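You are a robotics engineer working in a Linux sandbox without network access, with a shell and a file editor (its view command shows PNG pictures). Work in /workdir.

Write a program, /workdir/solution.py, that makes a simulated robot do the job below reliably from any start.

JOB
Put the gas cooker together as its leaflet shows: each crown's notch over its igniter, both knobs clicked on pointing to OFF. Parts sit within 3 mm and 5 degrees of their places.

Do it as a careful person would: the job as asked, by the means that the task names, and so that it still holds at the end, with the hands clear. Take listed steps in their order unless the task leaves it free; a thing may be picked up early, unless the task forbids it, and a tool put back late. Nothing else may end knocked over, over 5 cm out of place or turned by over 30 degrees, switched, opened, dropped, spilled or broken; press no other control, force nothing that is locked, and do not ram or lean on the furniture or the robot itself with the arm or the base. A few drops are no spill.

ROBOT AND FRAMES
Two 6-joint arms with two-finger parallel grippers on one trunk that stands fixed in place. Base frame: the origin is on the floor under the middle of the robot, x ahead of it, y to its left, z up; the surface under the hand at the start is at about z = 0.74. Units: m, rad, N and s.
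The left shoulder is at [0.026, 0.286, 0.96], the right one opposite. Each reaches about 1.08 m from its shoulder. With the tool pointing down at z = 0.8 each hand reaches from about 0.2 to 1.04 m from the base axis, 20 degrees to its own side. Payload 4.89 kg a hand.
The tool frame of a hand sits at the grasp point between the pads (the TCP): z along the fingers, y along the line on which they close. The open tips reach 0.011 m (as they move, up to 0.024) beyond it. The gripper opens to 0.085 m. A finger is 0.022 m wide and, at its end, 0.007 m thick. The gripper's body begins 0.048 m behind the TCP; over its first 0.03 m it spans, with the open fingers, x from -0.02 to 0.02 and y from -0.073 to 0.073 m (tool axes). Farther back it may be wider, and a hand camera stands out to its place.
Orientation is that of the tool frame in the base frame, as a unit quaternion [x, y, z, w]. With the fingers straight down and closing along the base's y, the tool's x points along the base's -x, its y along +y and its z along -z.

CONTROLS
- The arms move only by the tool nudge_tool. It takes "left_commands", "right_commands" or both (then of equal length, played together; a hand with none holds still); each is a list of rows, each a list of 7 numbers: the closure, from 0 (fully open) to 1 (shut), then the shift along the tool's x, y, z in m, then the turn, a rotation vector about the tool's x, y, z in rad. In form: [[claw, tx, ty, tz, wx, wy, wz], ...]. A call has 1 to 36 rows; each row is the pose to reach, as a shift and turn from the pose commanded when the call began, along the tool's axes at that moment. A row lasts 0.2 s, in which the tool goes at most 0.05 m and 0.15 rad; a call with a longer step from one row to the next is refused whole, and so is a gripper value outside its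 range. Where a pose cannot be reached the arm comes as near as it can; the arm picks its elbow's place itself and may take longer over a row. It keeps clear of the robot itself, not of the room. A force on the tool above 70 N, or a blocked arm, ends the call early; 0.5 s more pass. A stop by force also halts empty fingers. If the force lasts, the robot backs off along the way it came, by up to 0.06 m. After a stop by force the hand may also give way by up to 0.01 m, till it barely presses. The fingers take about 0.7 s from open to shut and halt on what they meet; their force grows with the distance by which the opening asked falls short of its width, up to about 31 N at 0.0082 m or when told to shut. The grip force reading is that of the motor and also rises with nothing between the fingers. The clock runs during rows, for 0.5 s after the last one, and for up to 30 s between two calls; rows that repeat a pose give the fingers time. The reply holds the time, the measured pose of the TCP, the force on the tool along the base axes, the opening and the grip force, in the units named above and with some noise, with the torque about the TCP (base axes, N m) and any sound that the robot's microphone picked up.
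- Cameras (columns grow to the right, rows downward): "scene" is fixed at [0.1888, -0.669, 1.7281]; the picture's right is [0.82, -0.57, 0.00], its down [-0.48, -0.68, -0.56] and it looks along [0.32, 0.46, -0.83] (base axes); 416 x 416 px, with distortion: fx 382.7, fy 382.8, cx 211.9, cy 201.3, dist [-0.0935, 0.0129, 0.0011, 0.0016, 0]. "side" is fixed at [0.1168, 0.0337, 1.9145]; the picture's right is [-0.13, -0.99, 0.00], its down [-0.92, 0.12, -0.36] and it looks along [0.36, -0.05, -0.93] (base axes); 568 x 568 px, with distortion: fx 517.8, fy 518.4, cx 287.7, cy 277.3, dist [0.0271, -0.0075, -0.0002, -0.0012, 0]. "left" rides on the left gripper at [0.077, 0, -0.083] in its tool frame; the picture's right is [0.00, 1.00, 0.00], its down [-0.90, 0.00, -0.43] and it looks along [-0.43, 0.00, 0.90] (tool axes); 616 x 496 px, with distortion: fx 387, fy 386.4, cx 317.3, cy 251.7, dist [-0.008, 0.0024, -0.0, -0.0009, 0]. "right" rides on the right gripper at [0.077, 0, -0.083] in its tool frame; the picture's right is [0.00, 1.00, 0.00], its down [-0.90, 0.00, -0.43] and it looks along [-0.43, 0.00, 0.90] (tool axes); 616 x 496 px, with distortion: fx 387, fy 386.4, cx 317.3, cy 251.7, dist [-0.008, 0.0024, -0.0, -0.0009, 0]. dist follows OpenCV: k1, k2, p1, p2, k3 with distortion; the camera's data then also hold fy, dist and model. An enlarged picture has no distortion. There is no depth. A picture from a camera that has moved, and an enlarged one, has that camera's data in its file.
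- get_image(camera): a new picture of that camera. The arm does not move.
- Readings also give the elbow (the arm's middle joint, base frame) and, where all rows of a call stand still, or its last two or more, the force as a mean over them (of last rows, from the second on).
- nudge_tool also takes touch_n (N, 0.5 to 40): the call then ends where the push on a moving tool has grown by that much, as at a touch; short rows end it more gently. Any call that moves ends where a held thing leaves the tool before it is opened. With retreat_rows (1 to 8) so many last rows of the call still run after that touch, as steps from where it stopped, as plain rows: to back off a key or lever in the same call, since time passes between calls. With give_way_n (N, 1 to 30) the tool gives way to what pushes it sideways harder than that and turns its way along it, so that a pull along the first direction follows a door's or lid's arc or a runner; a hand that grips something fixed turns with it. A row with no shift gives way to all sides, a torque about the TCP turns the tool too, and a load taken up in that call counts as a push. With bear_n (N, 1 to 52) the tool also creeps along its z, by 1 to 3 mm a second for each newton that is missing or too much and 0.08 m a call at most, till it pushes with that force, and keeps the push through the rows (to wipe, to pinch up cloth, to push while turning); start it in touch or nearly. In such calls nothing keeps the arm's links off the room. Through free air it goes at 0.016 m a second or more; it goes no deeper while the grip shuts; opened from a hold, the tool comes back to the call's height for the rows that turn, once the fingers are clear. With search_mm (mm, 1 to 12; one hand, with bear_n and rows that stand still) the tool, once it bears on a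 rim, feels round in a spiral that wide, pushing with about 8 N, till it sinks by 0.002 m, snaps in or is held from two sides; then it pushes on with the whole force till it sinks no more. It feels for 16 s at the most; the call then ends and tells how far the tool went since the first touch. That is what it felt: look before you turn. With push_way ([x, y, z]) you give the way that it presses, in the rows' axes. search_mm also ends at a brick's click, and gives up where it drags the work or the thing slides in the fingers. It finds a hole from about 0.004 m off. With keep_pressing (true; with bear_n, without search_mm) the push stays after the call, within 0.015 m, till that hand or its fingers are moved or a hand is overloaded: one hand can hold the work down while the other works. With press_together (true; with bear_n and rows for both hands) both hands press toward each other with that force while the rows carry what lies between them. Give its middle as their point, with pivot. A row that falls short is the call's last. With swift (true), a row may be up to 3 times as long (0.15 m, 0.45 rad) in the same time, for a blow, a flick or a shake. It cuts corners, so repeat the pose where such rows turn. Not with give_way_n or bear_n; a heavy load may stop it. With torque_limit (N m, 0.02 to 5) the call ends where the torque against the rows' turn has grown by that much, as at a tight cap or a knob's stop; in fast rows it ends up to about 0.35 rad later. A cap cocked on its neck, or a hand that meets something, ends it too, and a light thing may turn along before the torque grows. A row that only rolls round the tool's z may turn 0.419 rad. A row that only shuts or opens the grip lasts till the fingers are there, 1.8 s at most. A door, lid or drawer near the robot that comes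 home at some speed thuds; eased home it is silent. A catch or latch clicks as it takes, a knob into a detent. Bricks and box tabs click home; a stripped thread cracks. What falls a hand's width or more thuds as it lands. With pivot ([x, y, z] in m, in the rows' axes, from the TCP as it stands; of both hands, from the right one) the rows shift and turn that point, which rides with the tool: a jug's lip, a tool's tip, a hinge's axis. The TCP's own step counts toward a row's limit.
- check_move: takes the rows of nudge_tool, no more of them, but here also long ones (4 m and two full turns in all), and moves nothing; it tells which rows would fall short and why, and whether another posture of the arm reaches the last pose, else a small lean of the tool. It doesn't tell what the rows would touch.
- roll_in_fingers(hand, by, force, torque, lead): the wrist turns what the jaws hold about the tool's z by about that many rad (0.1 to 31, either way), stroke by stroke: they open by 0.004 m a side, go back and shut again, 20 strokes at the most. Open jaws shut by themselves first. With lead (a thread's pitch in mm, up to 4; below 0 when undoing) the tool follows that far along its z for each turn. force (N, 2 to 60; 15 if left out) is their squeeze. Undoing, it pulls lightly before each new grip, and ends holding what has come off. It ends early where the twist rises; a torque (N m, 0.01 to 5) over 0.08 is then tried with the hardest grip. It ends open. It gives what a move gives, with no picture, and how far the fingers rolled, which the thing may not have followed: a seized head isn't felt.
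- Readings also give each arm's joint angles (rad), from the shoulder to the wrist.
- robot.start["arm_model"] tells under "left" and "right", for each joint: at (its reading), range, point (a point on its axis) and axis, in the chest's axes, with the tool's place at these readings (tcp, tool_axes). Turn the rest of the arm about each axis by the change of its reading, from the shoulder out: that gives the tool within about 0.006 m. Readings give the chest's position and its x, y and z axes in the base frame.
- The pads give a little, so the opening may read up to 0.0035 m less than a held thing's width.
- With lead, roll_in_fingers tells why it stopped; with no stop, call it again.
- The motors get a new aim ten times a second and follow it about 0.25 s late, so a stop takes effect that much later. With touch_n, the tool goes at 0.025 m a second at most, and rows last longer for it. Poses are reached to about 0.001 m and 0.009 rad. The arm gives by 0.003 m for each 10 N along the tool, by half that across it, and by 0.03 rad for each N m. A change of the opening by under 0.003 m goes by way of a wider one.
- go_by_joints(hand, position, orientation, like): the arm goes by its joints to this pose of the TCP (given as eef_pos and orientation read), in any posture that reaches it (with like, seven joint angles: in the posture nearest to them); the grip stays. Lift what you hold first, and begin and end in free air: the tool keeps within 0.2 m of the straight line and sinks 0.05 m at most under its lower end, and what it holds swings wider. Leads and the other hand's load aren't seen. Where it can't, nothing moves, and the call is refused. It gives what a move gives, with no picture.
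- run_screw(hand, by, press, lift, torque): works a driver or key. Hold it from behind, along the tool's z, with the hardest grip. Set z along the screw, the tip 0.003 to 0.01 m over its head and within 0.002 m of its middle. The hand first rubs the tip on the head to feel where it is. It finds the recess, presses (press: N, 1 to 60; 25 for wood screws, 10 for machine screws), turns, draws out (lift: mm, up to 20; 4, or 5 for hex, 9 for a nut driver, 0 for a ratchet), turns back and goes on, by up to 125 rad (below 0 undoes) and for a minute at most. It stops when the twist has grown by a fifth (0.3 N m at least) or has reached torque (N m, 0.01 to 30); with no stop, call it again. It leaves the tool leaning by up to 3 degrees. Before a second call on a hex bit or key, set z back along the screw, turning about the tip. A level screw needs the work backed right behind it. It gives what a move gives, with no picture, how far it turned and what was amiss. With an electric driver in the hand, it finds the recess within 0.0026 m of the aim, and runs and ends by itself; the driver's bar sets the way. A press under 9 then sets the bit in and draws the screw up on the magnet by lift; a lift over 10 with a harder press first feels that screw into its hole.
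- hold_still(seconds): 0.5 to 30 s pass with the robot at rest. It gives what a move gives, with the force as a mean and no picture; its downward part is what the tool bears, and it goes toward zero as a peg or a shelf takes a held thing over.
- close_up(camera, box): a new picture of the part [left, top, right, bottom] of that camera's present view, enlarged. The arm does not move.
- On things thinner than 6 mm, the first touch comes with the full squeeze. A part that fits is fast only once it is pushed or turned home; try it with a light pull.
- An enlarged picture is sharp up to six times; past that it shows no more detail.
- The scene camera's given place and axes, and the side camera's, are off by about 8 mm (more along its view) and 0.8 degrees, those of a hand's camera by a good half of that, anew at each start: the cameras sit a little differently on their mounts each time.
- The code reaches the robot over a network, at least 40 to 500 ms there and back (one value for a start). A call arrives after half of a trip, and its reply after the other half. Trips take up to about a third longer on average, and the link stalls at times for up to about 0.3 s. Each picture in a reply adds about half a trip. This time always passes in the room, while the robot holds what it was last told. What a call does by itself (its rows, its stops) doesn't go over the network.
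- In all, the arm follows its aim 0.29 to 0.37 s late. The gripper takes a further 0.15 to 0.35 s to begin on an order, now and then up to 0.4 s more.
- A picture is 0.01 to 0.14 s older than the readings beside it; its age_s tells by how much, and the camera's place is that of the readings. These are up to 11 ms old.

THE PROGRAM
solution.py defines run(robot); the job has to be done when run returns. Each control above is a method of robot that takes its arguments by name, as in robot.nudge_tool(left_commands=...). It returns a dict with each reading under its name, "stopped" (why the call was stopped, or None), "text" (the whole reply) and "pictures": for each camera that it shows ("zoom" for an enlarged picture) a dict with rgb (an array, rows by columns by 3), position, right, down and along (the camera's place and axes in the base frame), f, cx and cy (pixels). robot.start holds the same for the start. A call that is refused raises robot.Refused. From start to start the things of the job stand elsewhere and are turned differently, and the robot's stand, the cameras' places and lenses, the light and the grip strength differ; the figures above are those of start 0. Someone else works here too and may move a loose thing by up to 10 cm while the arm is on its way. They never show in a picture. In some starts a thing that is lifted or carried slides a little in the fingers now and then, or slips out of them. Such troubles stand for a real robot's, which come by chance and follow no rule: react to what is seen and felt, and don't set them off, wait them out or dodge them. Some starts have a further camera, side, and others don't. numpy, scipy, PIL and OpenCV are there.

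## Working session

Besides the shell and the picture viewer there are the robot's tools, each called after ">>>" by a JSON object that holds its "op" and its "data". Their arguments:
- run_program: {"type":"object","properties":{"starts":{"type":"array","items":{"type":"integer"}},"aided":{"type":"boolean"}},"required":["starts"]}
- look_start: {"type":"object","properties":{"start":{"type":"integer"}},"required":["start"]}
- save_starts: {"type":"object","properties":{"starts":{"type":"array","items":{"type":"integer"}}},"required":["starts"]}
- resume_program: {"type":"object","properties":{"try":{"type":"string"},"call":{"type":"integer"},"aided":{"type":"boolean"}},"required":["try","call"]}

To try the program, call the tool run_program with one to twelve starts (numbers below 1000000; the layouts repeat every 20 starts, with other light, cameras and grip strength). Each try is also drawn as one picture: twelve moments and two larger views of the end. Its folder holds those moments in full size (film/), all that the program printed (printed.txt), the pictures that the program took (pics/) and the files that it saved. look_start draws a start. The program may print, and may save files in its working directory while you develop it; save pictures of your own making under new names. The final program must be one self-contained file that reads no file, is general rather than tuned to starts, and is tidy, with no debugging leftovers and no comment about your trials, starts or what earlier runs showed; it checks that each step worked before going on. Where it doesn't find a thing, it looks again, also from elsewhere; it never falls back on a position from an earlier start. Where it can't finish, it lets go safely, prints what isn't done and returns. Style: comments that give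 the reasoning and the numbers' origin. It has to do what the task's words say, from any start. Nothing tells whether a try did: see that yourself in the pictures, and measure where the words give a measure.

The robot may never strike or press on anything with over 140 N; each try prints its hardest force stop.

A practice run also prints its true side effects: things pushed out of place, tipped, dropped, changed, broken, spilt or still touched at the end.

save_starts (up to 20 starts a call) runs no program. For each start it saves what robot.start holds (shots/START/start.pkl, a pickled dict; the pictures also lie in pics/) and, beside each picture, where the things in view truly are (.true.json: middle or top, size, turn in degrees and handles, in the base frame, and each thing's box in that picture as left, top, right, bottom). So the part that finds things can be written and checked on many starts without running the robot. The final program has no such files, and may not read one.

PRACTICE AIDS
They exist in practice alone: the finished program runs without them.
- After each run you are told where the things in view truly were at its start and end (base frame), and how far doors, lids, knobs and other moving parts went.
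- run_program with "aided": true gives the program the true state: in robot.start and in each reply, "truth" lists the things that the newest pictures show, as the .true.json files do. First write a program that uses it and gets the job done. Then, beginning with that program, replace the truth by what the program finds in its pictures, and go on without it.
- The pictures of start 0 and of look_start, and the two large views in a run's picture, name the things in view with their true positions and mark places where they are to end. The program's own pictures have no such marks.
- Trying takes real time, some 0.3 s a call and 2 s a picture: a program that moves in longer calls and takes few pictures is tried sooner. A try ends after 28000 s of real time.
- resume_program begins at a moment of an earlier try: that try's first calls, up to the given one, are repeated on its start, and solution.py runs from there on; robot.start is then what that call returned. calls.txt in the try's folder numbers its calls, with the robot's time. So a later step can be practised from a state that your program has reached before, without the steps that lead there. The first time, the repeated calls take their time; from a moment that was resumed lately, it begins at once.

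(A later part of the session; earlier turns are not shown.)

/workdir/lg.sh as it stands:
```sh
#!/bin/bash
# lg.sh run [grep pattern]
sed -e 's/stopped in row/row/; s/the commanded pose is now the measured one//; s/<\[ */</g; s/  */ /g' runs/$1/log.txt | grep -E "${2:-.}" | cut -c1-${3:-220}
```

View /workdir/runs/023_start202/film.png

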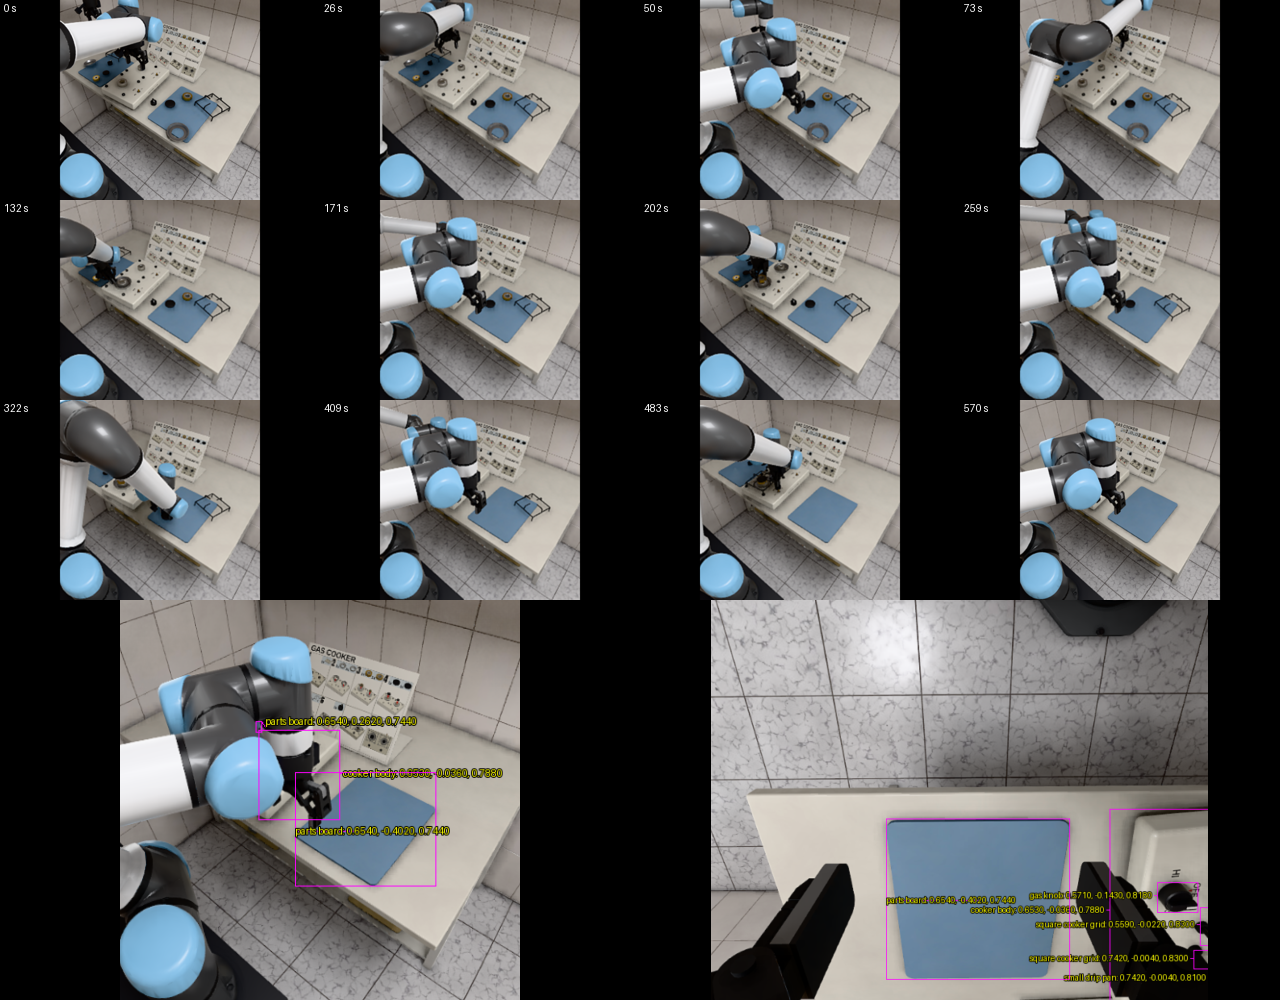

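>>> {"op": "run_program", "data": {"starts": [208,209,210,211,212,213,214,215,216,217,218,219]}}

```text
start 208: the program ran to its end; ended at 564 s after 265 calls; force stops 0; side effects: none; picture: runs/024_start208/film.png
truly, at the start (base frame, m): cooker body middle [0.604, -0.07, 0.788], turned -90.0 degrees; large drip pan middle [0.486, -0.526, 0.756], turned -63.0 degrees; large burner crown middle [0.519, -0.324, 0.76], turned -146.0 degrees; large cooker ring cap middle [0.637, -0.36, 0.756], turned -69.0 degrees; square cooker grid middle [0.701, -0.542, 0.772], turned -14.0 degrees; small drip pan middle [0.531, 0.397, 0.756], turned -135.0 degrees; small burner crown middle [0.704, 0.223, 0.76], turned -160.0 degrees; small cooker ring cap middle [0.573, 0.219, 0.756], turned -95.0 degrees; square cooker grid middle [0.752, 0.348, 0.772], turned 82.0 degrees; gas knob middle [0.78, -0.287, 0.762], turned -42.0 degrees; gas knob middle [0.751, 0.156, 0.762], turned -24.0 degrees; parts board middle [0.627, -0.412, 0.744], turned -91.0 degrees; parts board middle [0.612, 0.267, 0.744], turned -91.0 degrees
truly, at the end (base frame, m): cooker body middle [0.604, -0.07, 0.788], turned -90.0 degrees; large drip pan middle [0.629, 0.022, 0.81], turned -4.0 degrees; large burner crown middle [0.627, 0.022, 0.826], turned -179.0 degrees; large cooker ring cap middle [0.626, 0.022, 0.839], turned -39.0 degrees; square cooker grid middle [0.628, -0.163, 0.83], turned -90.0 degrees; small drip pan middle [0.628, -0.163, 0.81], turned 176.0 degrees; small burner crown middle [0.628, -0.162, 0.826], turned 180.0 degrees; small cooker ring cap middle [0.629, -0.162, 0.839], turned -124.0 degrees; square cooker grid middle [0.627, 0.022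, 0.83], turned 180.0 degrees; gas knob middle [0.505, -0.162, 0.818], turned -90.0 degrees; gas knob middle [0.505, 0.022, 0.818], turned -90.0 degrees; parts board middle [0.612, 0.267, 0.744], turned -91.0 degrees; parts board middle [0.627, -0.412, 0.744], turned -91.0 degrees
The small cap is in the way.
The cooker is put together.

start 209: the program ran to its end; ended at 748 s after 331 calls; force stops 0; side effects: none; picture: runs/024_start209/film.png
truly, at the start (base frame, m): cooker body middle [0.604, 0.03, 0.788], turned -90.0 degrees; large drip pan middle [0.513, -0.421, 0.756], turned 125.0 degrees; large burner crown middle [0.454, -0.259, 0.76], turned -25.0 degrees; large cooker ring cap middle [0.592, -0.254, 0.756], turned 22.0 degrees; square cooker grid middle [0.722, -0.398, 0.772], turned -158.0 degrees; small drip pan middle [0.472, 0.399, 0.756], turned 167.0 degrees; small burner crown middle [0.428, 0.262, 0.755], turned 4.0 degrees; small cooker ring cap middle [0.632, 0.319, 0.756], turned -128.0 degrees; square cooker grid middle [0.735, 0.48, 0.772], turned -178.0 degrees; gas knob middle [0.782, -0.225, 0.754], turned 26.0 degrees; gas knob middle [0.779, 0.275, 0.759], turned 65.0 degrees; parts board middle [0.604, 0.362, 0.744], turned -90.0 degrees; parts board middle [0.604, -0.33, 0.744], turned -84.0 degrees
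truly, at the end (base frame, m): cooker body middle [0.605, -0.011, 0.788], turned -91.0 degrees; large drip pan middle [0.63, 0.081, 0.81], turned 167.0 degrees; large burner crown middle [0.631, 0.079, 0.826], turned 180.0 degrees; large cooker ring cap middle [0.631, 0.079, 0.839], turned -24.0 degrees; square cooker grid middle [0.627, -0.102, 0.83], turned 179.0 degrees; small drip pan middle [0.628, -0.105, 0.81], turned 139.0 degrees; small burner crown middle [0.627, -0.104, 0.826], turned 179.0 degrees; small cooker ring cap middle [0.628, -0.105, 0.839], turned -159.0 degrees; square cooker grid middle [0.631, 0.079, 0.83], turned 179.0 degrees; gas knob middle [0.508, 0.083, 0.818], turned -91.0 degrees; gas knob middle [0.504, -0.101, 0.818], turned -91.0 degrees; parts board middle [0.604, 0.362, 0.744], turned -90.0 degrees; parts board middle [0.604, -0.33, 0.744], turned -84.0 degrees
Trouble: the small drip pan slipped out of the fingers.
Trouble: the small drip pan slipped out of the fingers.
Trouble: the small drip pan does not sit right.
The cooker is put together.

start 210: the program ran to its end; ended at 591 s after 309 calls; force stops 0; side effects: none; picture: runs/024_start210/film.png
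truly, at the start (base frame, m): cooker body middle [0.504, -0.07, 0.788], turned -90.0 degrees; large drip pan middle [0.423, -0.559, 0.756], turned 21.0 degrees; large burner crown middle [0.403, -0.391, 0.76], turned 21.0 degrees; large cooker ring cap middle [0.549, -0.338, 0.756], turned 165.0 degrees; square cooker grid middle [0.664, -0.492, 0.772], turned 0.0 degrees; small drip pan middle [0.406, 0.421, 0.756], turned 175.0 degrees; small burner crown middle [0.652, 0.223, 0.76], turned 75.0 degrees; small cooker ring cap middle [0.433, 0.249, 0.756], turned -105.0 degrees; square cooker grid middle [0.569, 0.439, 0.772], turned 19.0 degrees; gas knob middle [0.665, -0.349, 0.762], turned -164.0 degrees; gas knob middle [0.681, 0.093, 0.754], turned -103.0 degrees; gas cooker leaflet middle [0.836, -0.11, 0.873], turned -90.0 degrees; parts board middle [0.513, -0.425, 0.744], turned -87.0 degrees; parts board middle [0.496, 0.299, 0.744], turned -87.0 degrees
truly, at the end (base frame, m): cooker body middle [0.504, -0.07, 0.788], turned -90.0 degrees; large drip pan middle [0.528, 0.022, 0.81], turned 110.0 degrees; large burner crown middle [0.527, 0.022, 0.826], turned 180.0 degrees; large cooker ring cap middle [0.527, 0.022, 0.839], turned 29.0 degrees; square cooker grid middle [0.529, -0.162, 0.83], turned 0.0 degrees; small drip pan middle [0.528, -0.161, 0.81], turned 128.0 degrees; small burner crown middle [0.527, -0.162, 0.826], turned 180.0 degrees; small cooker ring cap middle [0.528, -0.162, 0.839], turned -135.0 degrees; square cooker grid middle [0.529, 0.023, 0.83], turned 180.0 degrees; gas knob middle [0.405, -0.162, 0.818], turned -90.0 degrees; gas knob middle [0.405, 0.022, 0.818], turned -90.0 degrees; parts board middle [0.496,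 0.299, 0.744], turned -87.0 degrees; parts board middle [0.513, -0.425, 0.744], turned -87.0 degrees
Trouble: the fingers did not close on the small crown as expected.
Trouble: the large cap slipped out of the fingers.
Trouble: the grid slipped out of the fingers.
The cooker is put together.

start 211: the program ran to its end; ended at 574 s after 272 calls; force stops 0; side effects: none; picture: runs/024_start211/film.png
truly, at the start (base frame, m): cooker body middle [0.504, -0.07, 0.788], turned -90.0 degrees; large drip pan middle [0.363, -0.458, 0.756], turned -149.0 degrees; large burner crown middle [0.519, -0.42, 0.76], turned 25.0 degrees; large cooker ring cap middle [0.685, -0.119, 0.748], turned 94.0 degrees; square cooker grid middle [0.662, -0.46, 0.772], turned -110.0 degrees; small drip pan middle [0.397, 0.354, 0.756], turned 141.0 degrees; small burner crown middle [0.325, 0.17, 0.755], turned 59.0 degrees; small cooker ring cap middle [0.69, -0.015, 0.748], turned 80.0 degrees; square cooker grid middle [0.596, 0.358, 0.772], turned 18.0 degrees; gas knob middle [0.534, -0.324, 0.762], turned -140.0 degrees; gas knob middle [0.489, 0.171, 0.762], turned 48.0 degrees; parts board middle [0.504, 0.262, 0.744], turned -90.0 degrees; parts board middle [0.504, -0.402, 0.744], turned -90.0 degrees; gas cooker leaflet middle [0.835, -0.08, 0.873], turned -91.0 degrees
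truly, at the end (base frame, m): cooker body middle [0.504, -0.07, 0.788], turned -90.0 degrees; large drip pan middle [0.529, 0.022, 0.81], turned -89.0 degrees; large burner crown middle [0.528, 0.022, 0.826], turned -180.0 degrees; large cooker ring cap middle [0.529, 0.022, 0.839], turned 124.0 degrees; square cooker grid middle [0.527, -0.162, 0.83], turned -90.0 degrees; small drip pan middle [0.527, -0.163, 0.81], turned 97.0 degrees; small burner crown middle [0.528, -0.162, 0.826], turned -180.0 degrees; small cooker ring cap middle [0.528, -0.163, 0.839], turned 36.0 degrees; square cooker grid middle [0.528, 0.021, 0.83], turned 90.0 degrees; gas knob middle [0.405, -0.162, 0.818], turned -90.0 degrees; gas knob middle [0.405, 0.022, 0.818], turned -90.0 degrees; parts board middle [0.504, -0.402, 0.744], turned -90.0 degrees; parts board middle [0.504, 0.262, 0.744], turned -90.0 degrees
The cooker is put together.

start 212: the program ran to its end; ended at 548 s after 253 calls; force stops 0; side effects: none; picture: runs/024_start212/film.png
truly, at the start (base frame, m): cooker body middle [0.654, -0.07, 0.788], turned -90.0 degrees; large drip pan middle [0.595, -0.504, 0.756], turned 27.0 degrees; large burner crown middle [0.49, -0.329, 0.76], turned -60.0 degrees; large cooker ring cap middle [0.639, -0.317, 0.756], turned -90.0 degrees; square cooker grid middle [0.782, -0.495, 0.772], turned -10.0 degrees; small drip pan middle [0.535, 0.383, 0.756], turned -162.0 degrees; small burner crown middle [0.84, 0.118, 0.752], turned -27.0 degrees; small cooker ring cap middle [0.639, 0.177, 0.756], turned -90.0 degrees; square cooker grid middle [0.752, 0.387, 0.772], turned 64.0 degrees; gas knob middle [0.831, -0.099, 0.754], turned 134.0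 degrees; gas knob middle [0.72, 0.182, 0.762], turned -51.0 degrees; parts board middle [0.654, 0.262, 0.744], turned -90.0 degrees; parts board middle [0.654, -0.402, 0.744], turned -90.0 degrees
truly, at the end (base frame, m): cooker body middle [0.654, -0.07, 0.788], turned -90.0 degrees; large drip pan middle [0.678, 0.022, 0.81], turned 72.0 degrees; large burner crown middle [0.678, 0.022, 0.826], turned -180.0 degrees; large cooker ring cap middle [0.678, 0.021, 0.839], turned 0.0 degrees; square cooker grid middle [0.679, -0.163, 0.83], turned -90.0 degrees; small drip pan middle [0.678, -0.162, 0.81], turned 136.0 degrees; small burner crown middle [0.678, -0.162, 0.826], turned 180.0 degrees; small cooker ring cap middle [0.678, -0.162, 0.839], turned -75.0 degrees; square cooker grid middle [0.679, 0.022, 0.83], turned 0.0 degrees; gas knob middle [0.555, -0.162, 0.818], turned -90.0 degrees; gas knob middle [0.555, 0.022, 0.818], turned -90.0 degrees; parts board middle [0.654, 0.262, 0.744], turned -90.0 degrees; parts board middle [0.654, -0.402, 0.744], turned -90.0 degrees
The cooker is put together.

start 213: the program ran to its end; ended at 498 s after 252 calls; force stops 0; side effects: none; picture: runs/024_start213/film.png
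truly, at the start (base frame, m): cooker body middle [0.504, -0.07, 0.788], turned -90.0 degrees; large drip pan middle [0.389, -0.487, 0.756], turned -123.0 degrees; large burner crown middle [0.327, -0.328, 0.756], turned -97.0 degrees; large cooker ring cap middle [0.489, -0.317, 0.756], turned -90.0 degrees; square cooker grid middle [0.64, -0.496, 0.772], turned -58.0 degrees; small drip pan middle [0.416, 0.393, 0.756], turned 113.0 degrees; small burner crown middle [0.301, -0.122, 0.752], turned -169.0 degrees; small cooker ring cap middle [0.538, 0.158, 0.756], turned 88.0 degrees; square cooker grid middle [0.594, 0.385, 0.772], turned 72.0 degrees; gas knob middle [0.569, -0.335, 0.762], turned 38.0 degrees; gas knob middle [0.692, 0.228, 0.762], turned -134.0 degrees; parts board middle [0.504, -0.402, 0.744], turned -90.0 degrees; parts board middle [0.532, 0.266, 0.744], turned -91.0 degrees; gas cooker leaflet middle [0.819, -0.104, 0.873], turned -95.0 degrees
truly, at the end (base frame, m): cooker body middle [0.504, -0.07, 0.788], turned -90.0 degrees; large drip pan middle [0.529, 0.021, 0.81], turned -63.0 degrees; large burner crown middle [0.528, 0.022, 0.826], turned -180.0 degrees; large cooker ring cap middle [0.527, 0.022, 0.839], turned 0.0 degrees; square cooker grid middle [0.529, -0.162, 0.83], turned -90.0 degrees; small drip pan middle [0.528, -0.162, 0.81], turned 68.0 degrees; small burner crown middle [0.528, -0.162, 0.826], turned -180.0 degrees; small cooker ring cap middle [0.528, -0.162, 0.839], turned 133.0 degrees; square cooker grid middle [0.528, 0.022, 0.83], turned -180.0 degrees; gas knob middle [0.405, -0.162, 0.818], turned -90.0 degrees; gas knob middle [0.405, 0.022, 0.818], turned -90.0 degrees; parts board middle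 [0.504, -0.402, 0.744], turned -90.0 degrees; parts board middle [0.532, 0.266, 0.744], turned -91.0 degrees
The cooker is put together.

start 214: the program ran to its end; ended at 492 s after 239 calls; force stops 0; side effects: none; picture: runs/024_start214/film.png
truly, at the start (base frame, m): cooker body middle [0.554, -0.07, 0.788], turned -90.0 degrees; large drip pan middle [0.434, -0.532, 0.756], turned -38.0 degrees; large burner crown middle [0.421, -0.388, 0.76], turned 28.0 degrees; large cooker ring cap middle [0.556, -0.355, 0.756], turned -172.0 degrees; square cooker grid middle [0.671, -0.492, 0.772], turned -86.0 degrees; small drip pan middle [0.454, 0.383, 0.756], turned -60.0 degrees; small burner crown middle [0.453, 0.205, 0.76], turned -100.0 degrees; small cooker ring cap middle [0.58, 0.238, 0.756], turned -2.0 degrees; square cooker grid middle [0.642, 0.377, 0.772], turned -122.0 degrees; gas knob middle [0.671, -0.347, 0.762], turned 86.0 degrees; gas knob middle [0.733, -0.051, 0.754], turned 6.0 degrees; parts board middle [0.554, -0.415, 0.744], turned -86.0 degrees; parts board middle [0.567, 0.264, 0.744], turned -90.0 degrees; gas cooker leaflet middle [0.876, -0.093, 0.873], turned -88.0 degrees
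truly, at the end (base frame, m): cooker body middle [0.554, -0.07, 0.788], turned -90.0 degrees; large drip pan middle [0.579, 0.022, 0.81], turned 23.0 degrees; large burner crown middle [0.578, 0.022, 0.826], turned -180.0 degrees; large cooker ring cap middle [0.578, 0.023, 0.839], turned -126.0 degrees; square cooker grid middle [0.579, -0.161, 0.83], turned -90.0 degrees; small drip pan middle [0.578, -0.162, 0.81], turned -105.0 degrees; small burner crown middle [0.578, -0.162, 0.826], turned -179.0 degrees; small cooker ring cap middle [0.579, -0.163, 0.839], turned -31.0 degrees; square cooker grid middle [0.577, 0.022, 0.83], turned 90.0 degrees; gas knob middle [0.455, -0.162, 0.818], turned -90.0 degrees; gas knob middle [0.455, 0.022, 0.818], turned -90.0 degrees; parts board middle [0.554, -0.415, 0.744], turned -86.0 degrees; parts board middle [0.567, 0.264, 0.744], turned -90.0 degrees
The cooker is put together.

start 215: the program ran to its end; ended at 458 s after 245 calls; force stops 0; side effects: none; picture: runs/024_start215/film.png
truly, at the start (base frame, m): cooker body middle [0.55, 0.062, 0.788], turned 180.0 degrees; large drip pan middle [0.441, -0.431, 0.756], turned 102.0 degrees; large burner crown middle [0.431, -0.232, 0.76], turned -36.0 degrees; large cooker ring cap middle [0.539, -0.217, 0.756], turned -90.0 degrees; square cooker grid middle [0.692, -0.336, 0.776], turned -42.0 degrees; small drip pan middle [0.474, 0.474, 0.756], turned -178.0 degrees; small burner crown middle [0.491, 0.362, 0.76], turned -66.0 degrees; small cooker ring cap middle [0.497, 0.25, 0.756], turned -156.0 degrees; square cooker grid middle [0.7, 0.418, 0.772], turned -98.0 degrees; gas knob middle [0.512, -0.112, 0.754], turned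 -82.0 degrees; gas knob middle [0.694, 0.286, 0.762], turned 132.0 degrees; parts board middle [0.561, 0.364, 0.744], turned -91.0 degrees; parts board middle [0.554, -0.302, 0.744], turned -90.0 degrees; gas cooker leaflet middle [0.862, 0.014, 0.873], turned -90.0 degrees
truly, at the end (base frame, m): cooker body middle [0.55, 0.062, 0.788], turned 180.0 degrees; large drip pan middle [0.642, 0.037, 0.81], turned 146.0 degrees; large burner crown middle [0.642, 0.037, 0.826], turned 90.0 degrees; large cooker ring cap middle [0.641, 0.038, 0.839], turned -75.0 degrees; square cooker grid middle [0.642, 0.039, 0.83], turned -90.0 degrees; small drip pan middle [0.457, 0.039, 0.81], turned 124.0 degrees; small burner crown middle [0.458, 0.038, 0.826], turned 90.0 degrees; small cooker ring cap middle [0.459, 0.038, 0.839], turned -111.0 degrees; square cooker grid middle [0.458, 0.038, 0.83], turned -90.0 degrees; gas knob middle [0.458, 0.161, 0.818], turned -180.0 degrees; gas knob middle [0.642, 0.161, 0.818], turned -180.0 degrees; parts board middle [0.554, -0.302, 0.744], turned -90.0 degrees; parts board middle [0.561, 0.364, 0.744], turned -91.0 degrees
The cooker is put together.

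start 216: the program ran to its end; ended at 536 s after 292 calls; force stops 0; side effects: none; picture: runs/024_start216/film.png
truly, at the start (base frame, m): cooker body middle [0.556, -0.068, 0.788], turned 8.0 degrees; large drip pan middle [0.477, -0.473, 0.756], turned -113.0 degrees; large burner crown middle [0.425, -0.328, 0.76], turned -124.0 degrees; large cooker ring cap middle [0.57, -0.315, 0.756], turned -92.0 degrees; square cooker grid middle [0.705, -0.521, 0.772], turned -168.0 degrees; small drip pan middle [0.417, 0.422, 0.756], turned -127.0 degrees; small burner crown middle [0.612, 0.178, 0.76], turned 62.0 degrees; small cooker ring cap middle [0.403, 0.307, 0.756], turned -156.0 degrees; square cooker grid middle [0.664, 0.345, 0.772], turned -96.0 degrees; gas knob middle [0.711, -0.312, 0.762], turned -171.0 degrees; gas knob middle [0.519, 0.358, 0.762], turned -73.0 degrees; parts board middle [0.583, -0.401, 0.744], turned -92.0 degrees; parts board middle [0.557, 0.298, 0.744], turned -96.0 degrees; gas cooker leaflet middle [0.877, -0.061, 0.873], turned -90.0 degrees
truly, at the end (base frame, m): cooker body middle [0.556, -0.068, 0.788], turned 8.0 degrees; large drip pan middle [0.462, -0.057, 0.81], turned -46.0 degrees; large burner crown middle [0.463, -0.057, 0.826], turned -82.0 degrees; large cooker ring cap middle [0.464, -0.057, 0.839], turned -68.0 degrees; square cooker grid middle [0.644, -0.031, 0.83], turned -172.0 degrees; small drip pan middle [0.644, -0.031, 0.81], turned 173.0 degrees; small burner crown middle [0.645, -0.031, 0.826], turned -82.0 degrees; small cooker ring cap middle [0.645, -0.031, 0.839], turned -177.0 degrees; square cooker grid middle [0.461, -0.057, 0.83], turned -82.0 degrees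; gas knob middle [0.479, -0.179, 0.818], turned 8.0 degrees; gas knob middle [0.662, -0.153, 0.818], turned 8.0 degrees; parts board middle [0.559, 0.295, 0.744], turned -97.0 degrees; parts board middle [0.583, -0.401, 0.744], turned -92.0 degrees
Trouble: the fingers did not close on the knob as expected.
Trouble: the knob slipped out of the fingers.
The cooker is put together.

start 217: the program ran to its end; ended at 649 s after 323 calls; force stops 0; side effects: none; picture: runs/024_start217/film.png
truly, at the start (base frame, m): cooker body middle [0.554, -0.07, 0.788], turned -90.0 degrees; large drip pan middle [0.413, -0.479, 0.756], turned 81.0 degrees; large burner crown middle [0.528, -0.482, 0.76], turned 63.0 degrees; large cooker ring cap middle [0.385, -0.365, 0.753], turned 142.0 degrees; square cooker grid middle [0.7, -0.499, 0.772], turned 142.0 degrees; small drip pan middle [0.504, 0.387, 0.756], turned -73.0 degrees; small burner crown middle [0.466, 0.2, 0.76], turned -11.0 degrees; small cooker ring cap middle [0.562, 0.175, 0.756], turned -39.0 degrees; square cooker grid middle [0.676, 0.385, 0.772], turned -96.0 degrees; gas knob middle [0.672, -0.327, 0.762], turned -13.0 degrees; gas knob middle [0.635, 0.207, 0.762], turned 97.0 degrees; parts board middle [0.557, -0.426, 0.744], turned -93.0 degrees; parts board middle [0.546, 0.27, 0.744], turned -91.0 degrees; gas cooker leaflet middle [0.866, -0.044, 0.873], turned -91.0 degrees
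truly, at the end (base frame, m): cooker body middle [0.554, -0.07, 0.788], turned -90.0 degrees; large drip pan middle [0.578, 0.021, 0.81], turned 126.0 degrees; large burner crown middle [0.578, 0.022, 0.826], turned -180.0 degrees; large cooker ring cap middle [0.578, 0.022, 0.839], turned -76.0 degrees; square cooker grid middle [0.579, -0.162, 0.83], turned 90.0 degrees; small drip pan middle [0.577, -0.162, 0.81], turned -118.0 degrees; small burner crown middle [0.578, -0.162, 0.826], turned 180.0 degrees; small cooker ring cap middle [0.579, -0.162, 0.839], turned -24.0 degrees; square cooker grid middle [0.579, 0.022, 0.83], turned -90.0 degrees; gas knob middle [0.455, -0.162, 0.818], turned -90.0 degrees; gas knob middle [0.455, 0.022, 0.818], turned -90.0 degrees; parts board middle [0.546, 0.27, 0.744], turned -91.0 degrees; parts board middle [0.557, -0.426, 0.744], turned -93.0 degrees
Trouble: the large cap slipped out of the fingers.
Trouble: the grid slipped out of the fingers.
Trouble: the grid slipped out of the fingers.
The cooker is put together.

start 218: the program ran to its end; ended at 634 s after 277 calls; force stops 0; side effects: none; picture: runs/024_start218/film.png
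truly, at the start (base frame, m): cooker body middle [0.604, 0.03, 0.788], turned -90.0 degrees; large drip pan middle [0.478, -0.466, 0.755], turned -20.0 degrees; large burner crown middle [0.478, -0.256, 0.76], turned -137.0 degrees; large cooker ring cap middle [0.612, -0.401, 0.756], turned -171.0 degrees; square cooker grid middle [0.758, -0.36, 0.772], turned 175.0 degrees; small drip pan middle [0.477, 0.503, 0.755], turned 39.0 degrees; small burner crown middle [0.495, 0.306, 0.76], turned -110.0 degrees; small cooker ring cap middle [0.73, 0.274, 0.756], turned 89.0 degrees; square cooker grid middle [0.731, 0.483, 0.772], turned 135.0 degrees; gas knob middle [0.425, -0.115, 0.754], turned -165.0 degrees; gas knob middle [0.553, 0.399, 0.762], turned -174.0 degrees; parts board middle [0.611, 0.371, 0.744], turned -87.0 degrees; parts board middle [0.598, -0.326, 0.744], turned -82.0 degrees
truly, at the end (base frame, m): cooker body middle [0.604, 0.03, 0.788], turned -90.0 degrees; large drip pan middle [0.628, 0.122, 0.81], turned 40.0 degrees; large burner crown middle [0.628, 0.122, 0.826], turned -180.0 degrees; large cooker ring cap middle [0.628, 0.121, 0.839], turned -126.0 degrees; square cooker grid middle [0.629, -0.062, 0.83], turned -180.0 degrees; small drip pan middle [0.627, -0.062, 0.81], turned -16.0 degrees; small burner crown middle [0.628, -0.062, 0.826], turned -179.0 degrees; small cooker ring cap middle [0.628, -0.062, 0.839], turned 2.0 degrees; square cooker grid middle [0.627, 0.122, 0.83], turned -90.0 degrees; gas knob middle [0.505, 0.122, 0.818], turned -90.0 degrees; gas knob middle [0.505, -0.062, 0.818], turned -90.0 degrees; parts board middle [0.598, -0.326, 0.744], turned -82.0 degrees; parts board middle [0.611, 0.371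, 0.744], turned -87.0 degrees
Trouble: the small crown is no longer where it was seen.
Trouble: the small cap slipped out of the fingers.
Trouble: the grid slipped out of the fingers.
The cooker is put together.

start 219: the program ran to its end; ended at 562 s after 280 calls; force stops 0; side effects: none; picture: runs/024_start219/film.png
truly, at the start (base frame, m): cooker body middle [0.604, -0.07, 0.788], turned -90.0 degrees; large drip pan middle [0.519, -0.508, 0.756], turned 19.0 degrees; large burner crown middle [0.494, -0.317, 0.76], turned -145.0 degrees; large cooker ring cap middle [0.589, -0.317, 0.756], turned -90.0 degrees; square cooker grid middle [0.738, -0.451, 0.772], turned 78.0 degrees; small drip pan middle [0.523, 0.385, 0.756], turned -141.0 degrees; small burner crown middle [0.447, 0.172, 0.76], turned 168.0 degrees; small cooker ring cap middle [0.589, 0.177, 0.756], turned -90.0 degrees; square cooker grid middle [0.702, 0.389, 0.772], turned -143.0 degrees; gas knob middle [0.776, -0.288, 0.76], turned 1.0 degrees; gas knob middle [0.753, 0.257, 0.762], turned 3.0 degrees; parts board middle [0.604, -0.402, 0.744], turned -90.0 degrees; parts board middle [0.604, 0.262, 0.744], turned -90.0 degrees
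truly, at the end (base frame, m): cooker body middle [0.604, -0.07, 0.788], turned -90.0 degrees; large drip pan middle [0.628, 0.022, 0.81], turned 64.0 degrees; large burner crown middle [0.627, 0.022, 0.826], turned -179.0 degrees; large cooker ring cap middle [0.627, 0.022, 0.839], turned 1.0 degrees; square cooker grid middle [0.628, -0.163, 0.83], turned 90.0 degrees; small drip pan middle [0.628, -0.162, 0.81], turned 174.0 degrees; small burner crown middle [0.628, -0.162, 0.826], turned 180.0 degrees; small cooker ring cap middle [0.628, -0.163, 0.839], turned -60.0 degrees; square cooker grid middle [0.627, 0.021, 0.83], turned -180.0 degrees; gas knob middle [0.505, -0.162, 0.818], turned -88.0 degrees; gas knob middle [0.505, 0.022, 0.818], turned -90.0 degrees; parts board middle [0.604, -0.402, 0.744], turned -90.0 degrees; parts board middle [0.604, 0.262, 0.744], turned -90.0 degrees
Trouble: the grid slipped out of the fingers.
Trouble: the grid slipped out of the fingers.
The cooker is put together.
```

```bash
cd /workdir && ./lg.sh 024_start209 . 200 | sed -n 1,75p
```

```text
 [24 p9] cooker left <627.5 30.1 802.7] tilt 0.0 yaw 0.0> [4.6 0.5 6. ] 
 [24 p9] cooker right <628. 30. 800.7] tilt 0.0 yaw -0.0> [1.2 1.1 5.2] 
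 [37 p15] survey large drip pan 0.93@512,-421; small cap 0.85@631,318 0.37@784,282 0.37@769,275; small crown 0.77@427,261; large crown 0.87@453,-259; grid 0.88@721,-398 0.75@734,479; knob 0.87@781,-22
 [41 p17] made out large drip pan 0.834 <513.1 -421.6 747. ] tilt 0.0 yaw -0.0> 
 [41 p17] grip large drip pan right 0.86 True <513.1 -421.6 747. ] tilt 0.0 yaw -0.0> <513.1 -364.4 775.8] tilt 159.0 yaw 180.0> 
 [43 p18] closer large drip pan 0.713 0.876 <512.8 -421.5 747.6] tilt 0.6 yaw 0.0> 
 [44 p18] down [ 0.7 -0.5 -0.6] 0.402 None [-0.4, -0.3, -0.1] 
 [45 p18] gripped 0.0042 0.0035 [ 0.6 -0.5 -0.7] 
 [48 p19] in hand large drip pan 0.669 <-0.3 -40.2 56.4] tilt 154.3 yaw -179.7> <-0.6 -43. 48. ] tilt 159.0 yaw 180.0> 
 [48 p19] awk 1.13 
 [49 p19] entry [ 0.1 -0.2 0.4] 
 [50 p19] lowered TOUCH 0.00135 [-0.9 -0.1 1.3] [-0.6, 0.2, 0.3] 
 [54 p20] sockets 0.889 0.714 [-0.1 -0.4 0. ] 
 [54 p20] check large drip pan 1 0.703 1 True 0.497 
 [59 p22] made out small drip pan 0.943 <471.8 399.3 748.4] tilt 0.0 yaw 0.0> 
 [59 p22] grip small drip pan left 0.593 True <471.8 399.3 748.4] tilt 0.0 yaw 0.0> <471.8 348.1 777.1] tilt 159.0 yaw -180.0> 
 [61 p23] closer small drip pan 0.836 0.879 <471.8 399.3 748.6] tilt 0.0 yaw 0.0> 
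 [63 p23] down [-0.5 -0.4 0.5] 0.399 None [0.2, 1.1, 0.4] 
 [64 p23] gripped 0.0042 0.0035 [-0.5 -0.4 0.4] 
 [66 p23] call left row 8 (left hand): the held thing left the tool; {} <510.5 200.5 846.1] tilt 160.2 yaw 165.3> [0.5, -1.3, -0.6] 
Trouble: the small drip pan slipped out of the fingers.
 [72 p25] made out small drip pan 0.949 <485.2 355.5 748.2] tilt 0.0 yaw 0.0> 
 [72 p25] grip small drip pan left 0.616 True <485.2 355.5 748.2] tilt 0.0 yaw 0.0> <459.6 399.8 777. ] tilt 159.0 yaw -150.0> 
 [74 p26] closer small drip pan 0.807 0.869 <485.2 355.5 748.3] tilt 0.3 yaw 0.0> 
 [75 p26] down [-0.9 0.2 -1.7] 0.25 None [0.4, -1.0, 0.8] 
 [76 p26] gripped 0.0035 0.0035 [-1. 0.1 -1.8] 
 [78 p26] call left row 8 (left hand): the held thing left the tool; {} <511.2 274.8 856.9] tilt 160.0 yaw -159.7> [-1.5, 1.2, -0.8] 
Trouble: the small drip pan slipped out of the fingers.
 [84 p28] made out small drip pan 0.908 <495.9 325.2 747.7] tilt 0.0 yaw -0.0> 
 [84 p28] grip small drip pan left 0.728 True <495.9 325.2 747.7] tilt 0.0 yaw -0.0> <470.3 369.5 776.4] tilt 159.0 yaw -150.0> 
 [86 p29] closer small drip pan 0.809 0.876 <495.9 325. 748.4] tilt 0.3 yaw 0.0> 
 [87 p29] down [-0.9 0.4 0.1] 0.275 None [0.1, 0.0, 0.1] 
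 [88 p29] gripped 0.0035 0.0035 [-0.9 0.4 -0. ] 
 [91 p30] in hand small drip pan 0.363 <2.5 -38.8 53.9] tilt 164.3 yaw -149.6> <0.9 -37.4 45.2] tilt 159.0 yaw -151.7> 
 [91 p30] awk 0.0892 
 [92 p30] entry [-0.3 0.1 0.9] 
 [93 p30] lowered None -0.00388 [-0.6 -5.5 -3.9] [0.7, -0.2, 1.6] 
 [97 p31] sockets 0.102 0.702 [1.4 1.9 0. ] 
 [101 p33] cooker again 0.916 <629.1 -12.1 802.7] tilt 0.0 yaw -1.1> <627.5 30.1 802.7] tilt 0.0 yaw 0.0> 
 [104 p34] check small drip pan 1 0.152 1 True 0.451 
 [106 p35] check small drip pan 2 0.131 2 True 0.398 
 [108 p36] check small drip pan 3 0.136 3 True 0.315 
Trouble: the small drip pan does not sit right.
 [111 p37] neighbour small drip pan 0.4 <627.8 -104.2 800.7] tilt 0.0 yaw -1.2> 
 [113 p38] made out small drip pan 0.697 <625.4 -71.1 819.1] tilt 24.8 yaw 140.7> 
 [113 p38] grip small drip pan right 0.0384 True <625.4 -71.1 819.1] tilt 24.8 yaw 140.7> <622.6 -106.2 866.1] tilt 173.5 yaw 168.0> 
 [115 p39] closer small drip pan 0.561 0.874 <625.3 -71.3 818.9] tilt 24.9 yaw 140.7> 
 [116 p39] down [-0.6 -0.5 -0.7] 0.165 None [0.6, 0.5, -0.1] 
 [117 p39] gripped 0.0045 0.0035 [-0.5 -0.3 -1.1] 
 [120 p40] in hand small drip pan 0.675 <0.7 36.4 47.6] tilt 157.0 yaw 28.0> <0.5 37.4 46.3] tilt 159.0 yaw 28.3> 
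 [120 p40] awk 2.16 
 [121 p40] entry [-0.3 -0.5 0.1] 
 [122 p40] lowered TOUCH 0.000344 [-0.4 -0.4 0.3] [0.7, -0.5, 0.9] 
 [126 p41] sockets 0.834 0.717 [-0.7 0.5 0. ] 
 [126 p41] check small drip pan 1 0.634 1 True 0.206 
 [129 p42] sockets 0.89 0.708 [-0.5 0.6 -0. ] 
 [129 p42] check large drip pan 1 0.65 1 True 0.582 
 [132 p43] sockets 0.859 0.706 [-0.6 0. 0. ] 
 [132 p43] check small drip pan 1 0.628 1 True 0.326 
 [136 p45] made out large crown 0.858 <453.5 -258.9 747. ] tilt 0.0 yaw -25.5> 
 [136 p45] grip large crown right 0.94 True <453.5 -258.9 747. ] tilt 0.0 yaw -25.5> <453.5 -258.9 779. ] tilt 180.0 yaw 134.5> 
 [138 p46] closer large crown 0.834 1 <453.4 -258.7 746.9] tilt 0.7 yaw -25.5> 
 [139 p46] down [0. 0. 0.5] 0.256 None [-0.7, -0.2, 0.6] 
 [140 p46] gripped 0.0571 0.058 [-0. -0.2 0.4] 
 [144 p47] in hand large crown 0.701 <-0.2 -0.5 31.5] tilt 179.2 yaw 160.3> <0. -0. 31.6] tilt 180.0 yaw 160.0> 
 [144 p47] awk 1.18 
 [146 p47] entry [-0.6 0.2 0.5] 
 [147 p47] lowered TOUCH 0.000369 [-0.2 0.2 0.4] [-1.0, -0.6, 0.7] 
 [151 p48] sockets 0.891 0.711 [-0.5 -0.1 0. ] 
 [151 p48] check large crown 1 0.844 1 True 0.353 
 [156 p50] made out small crown 0.862 <435.1 262.4 745.5] tilt 35.7 yaw 4.6> 
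 [156 p50] grip small crown left 0.571 False <435.1 262.4 745.5] tilt 35.7 yaw 4.6> <422. 262.9 775.4] tilt 173.9 yaw -176.8> 
 [158 p51] closer small crown 0.866 1 <435. 262.2 745.6] tilt 36.1 yaw 4.5> 
 [160 p51] down [ 0.2 -0.2 0.7] 0.133 None [0.9, -0.4, 0.1] 
 [161 p51] gripped 0.0451 0.046 [ 0.2 -0.1 0.6] 
```

View /workdir/runs/024_start209/film.png

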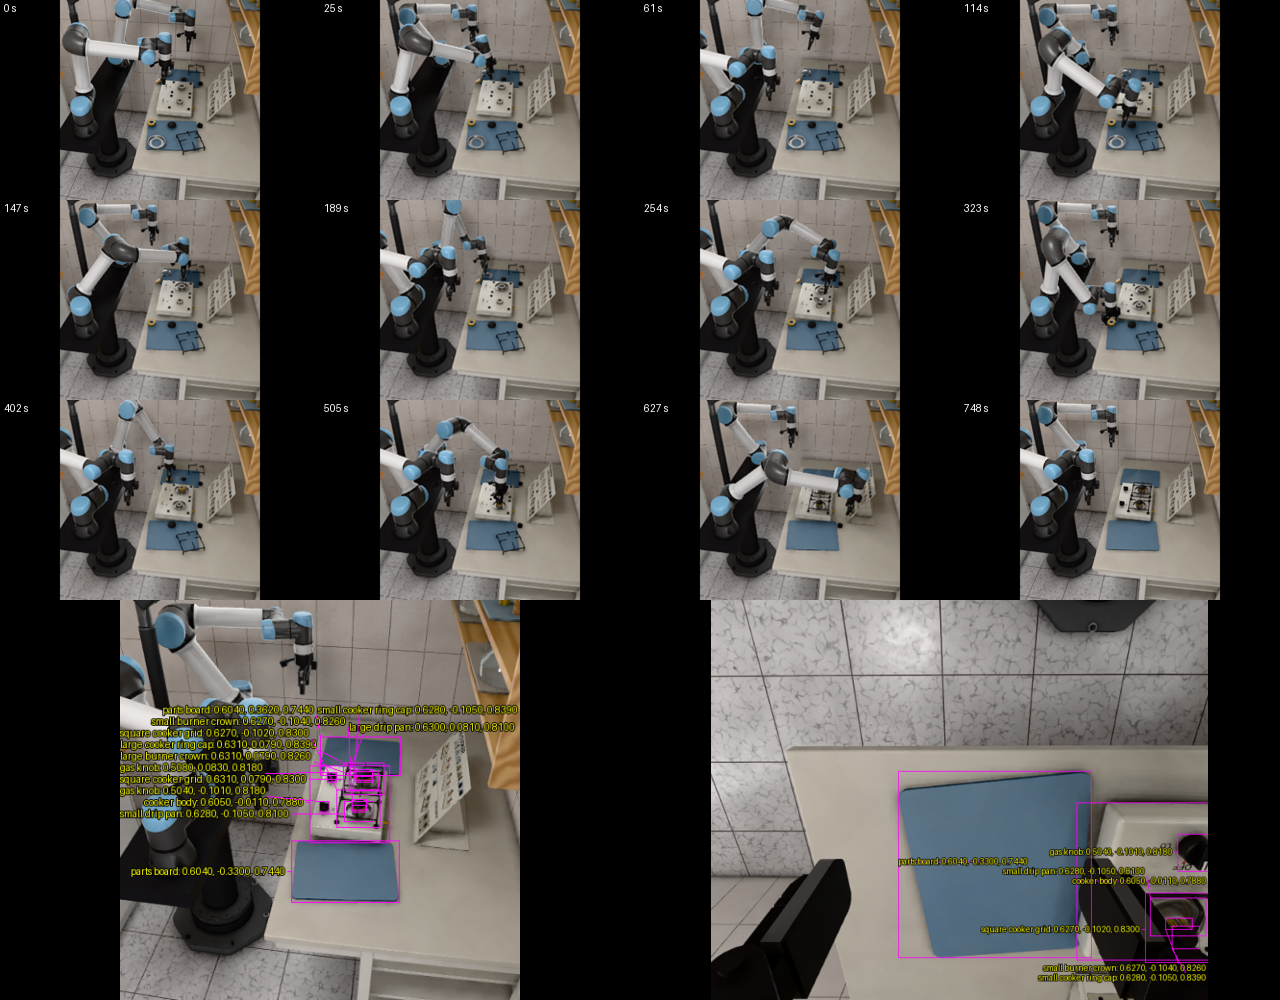

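```bash
cd /workdir && cat t23.py; sed -n 50,100p runs/024_start209/calls.txt | tr '\n' ';' ; python3 t23.py 024_start209 "[20,22,25,27,28,29,30,31,32]"
```

```text
from dbg import *
run=sys.argv[1]; ims=[]
for n in eval(sys.argv[2]):
    v=RV(run,n); im=np.clip(v.rgb[:,:,::-1].astype(float)*1.3,0,255).astype(np.uint8).copy() if hasattr(v,'rgb') else None
    im=cv2.resize(im,(400,322)); cv2.putText(im,str(n),(5,20),0,.6,(0,0,255),2); ims.append(im)
while len(ims)%4: ims.append(ims[0]*0)
cv2.imwrite('v/p1.png',np.vstack([np.hstack(ims[i:i+4]) for i in range(0,len(ims),4)]))
50 140.2 s nudge_tool;51 142.0 s nudge_tool;52 144.1 s nudge_tool;53 147.0 s nudge_tool;54 147.4 s get_image;55 151.7 s nudge_tool;56 154.2 s nudge_tool;57 154.6 s get_image;58 157.2 s nudge_tool;59 157.6 s get_image;60 160.4 s nudge_tool;61 160.8 s get_image;62 164.4 s nudge_tool;63 166.1 s nudge_tool;64 168.1 s nudge_tool;65 170.0 s nudge_tool;66 172.5 s nudge_tool;67 174.6 s nudge_tool;68 176.6 s nudge_tool;69 178.9 s nudge_tool;70 179.3 s get_image;71 181.9 s nudge_tool;72 182.3 s get_image;73 185.2 s nudge_tool;74 185.6 s get_image;75 189.2 s nudge_tool;76 191.4 s nudge_tool;77 193.3 s nudge_tool;78 195.8 s nudge_tool;79 197.9 s nudge_tool;80 199.9 s nudge_tool;81 202.4 s nudge_tool;82 202.8 s get_image;83 205.4 s nudge_tool;84 205.8 s get_image;85 208.8 s nudge_tool;86 209.2 s get_image;87 212.8 s nudge_tool;88 214.8 s nudge_tool;89 216.7 s nudge_tool;90 222.3 s nudge_tool;91 222.7 s get_image;92 225.8 s nudge_tool;93 229.3 s nudge_tool;94 231.3 s nudge_tool;95 233.4 s nudge_tool;96 235.5 s nudge_tool;97 235.9 s get_image;98 238.8 s nudge_tool;99 239.2 s get_image;100 241.8 s nudge_tool;
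```

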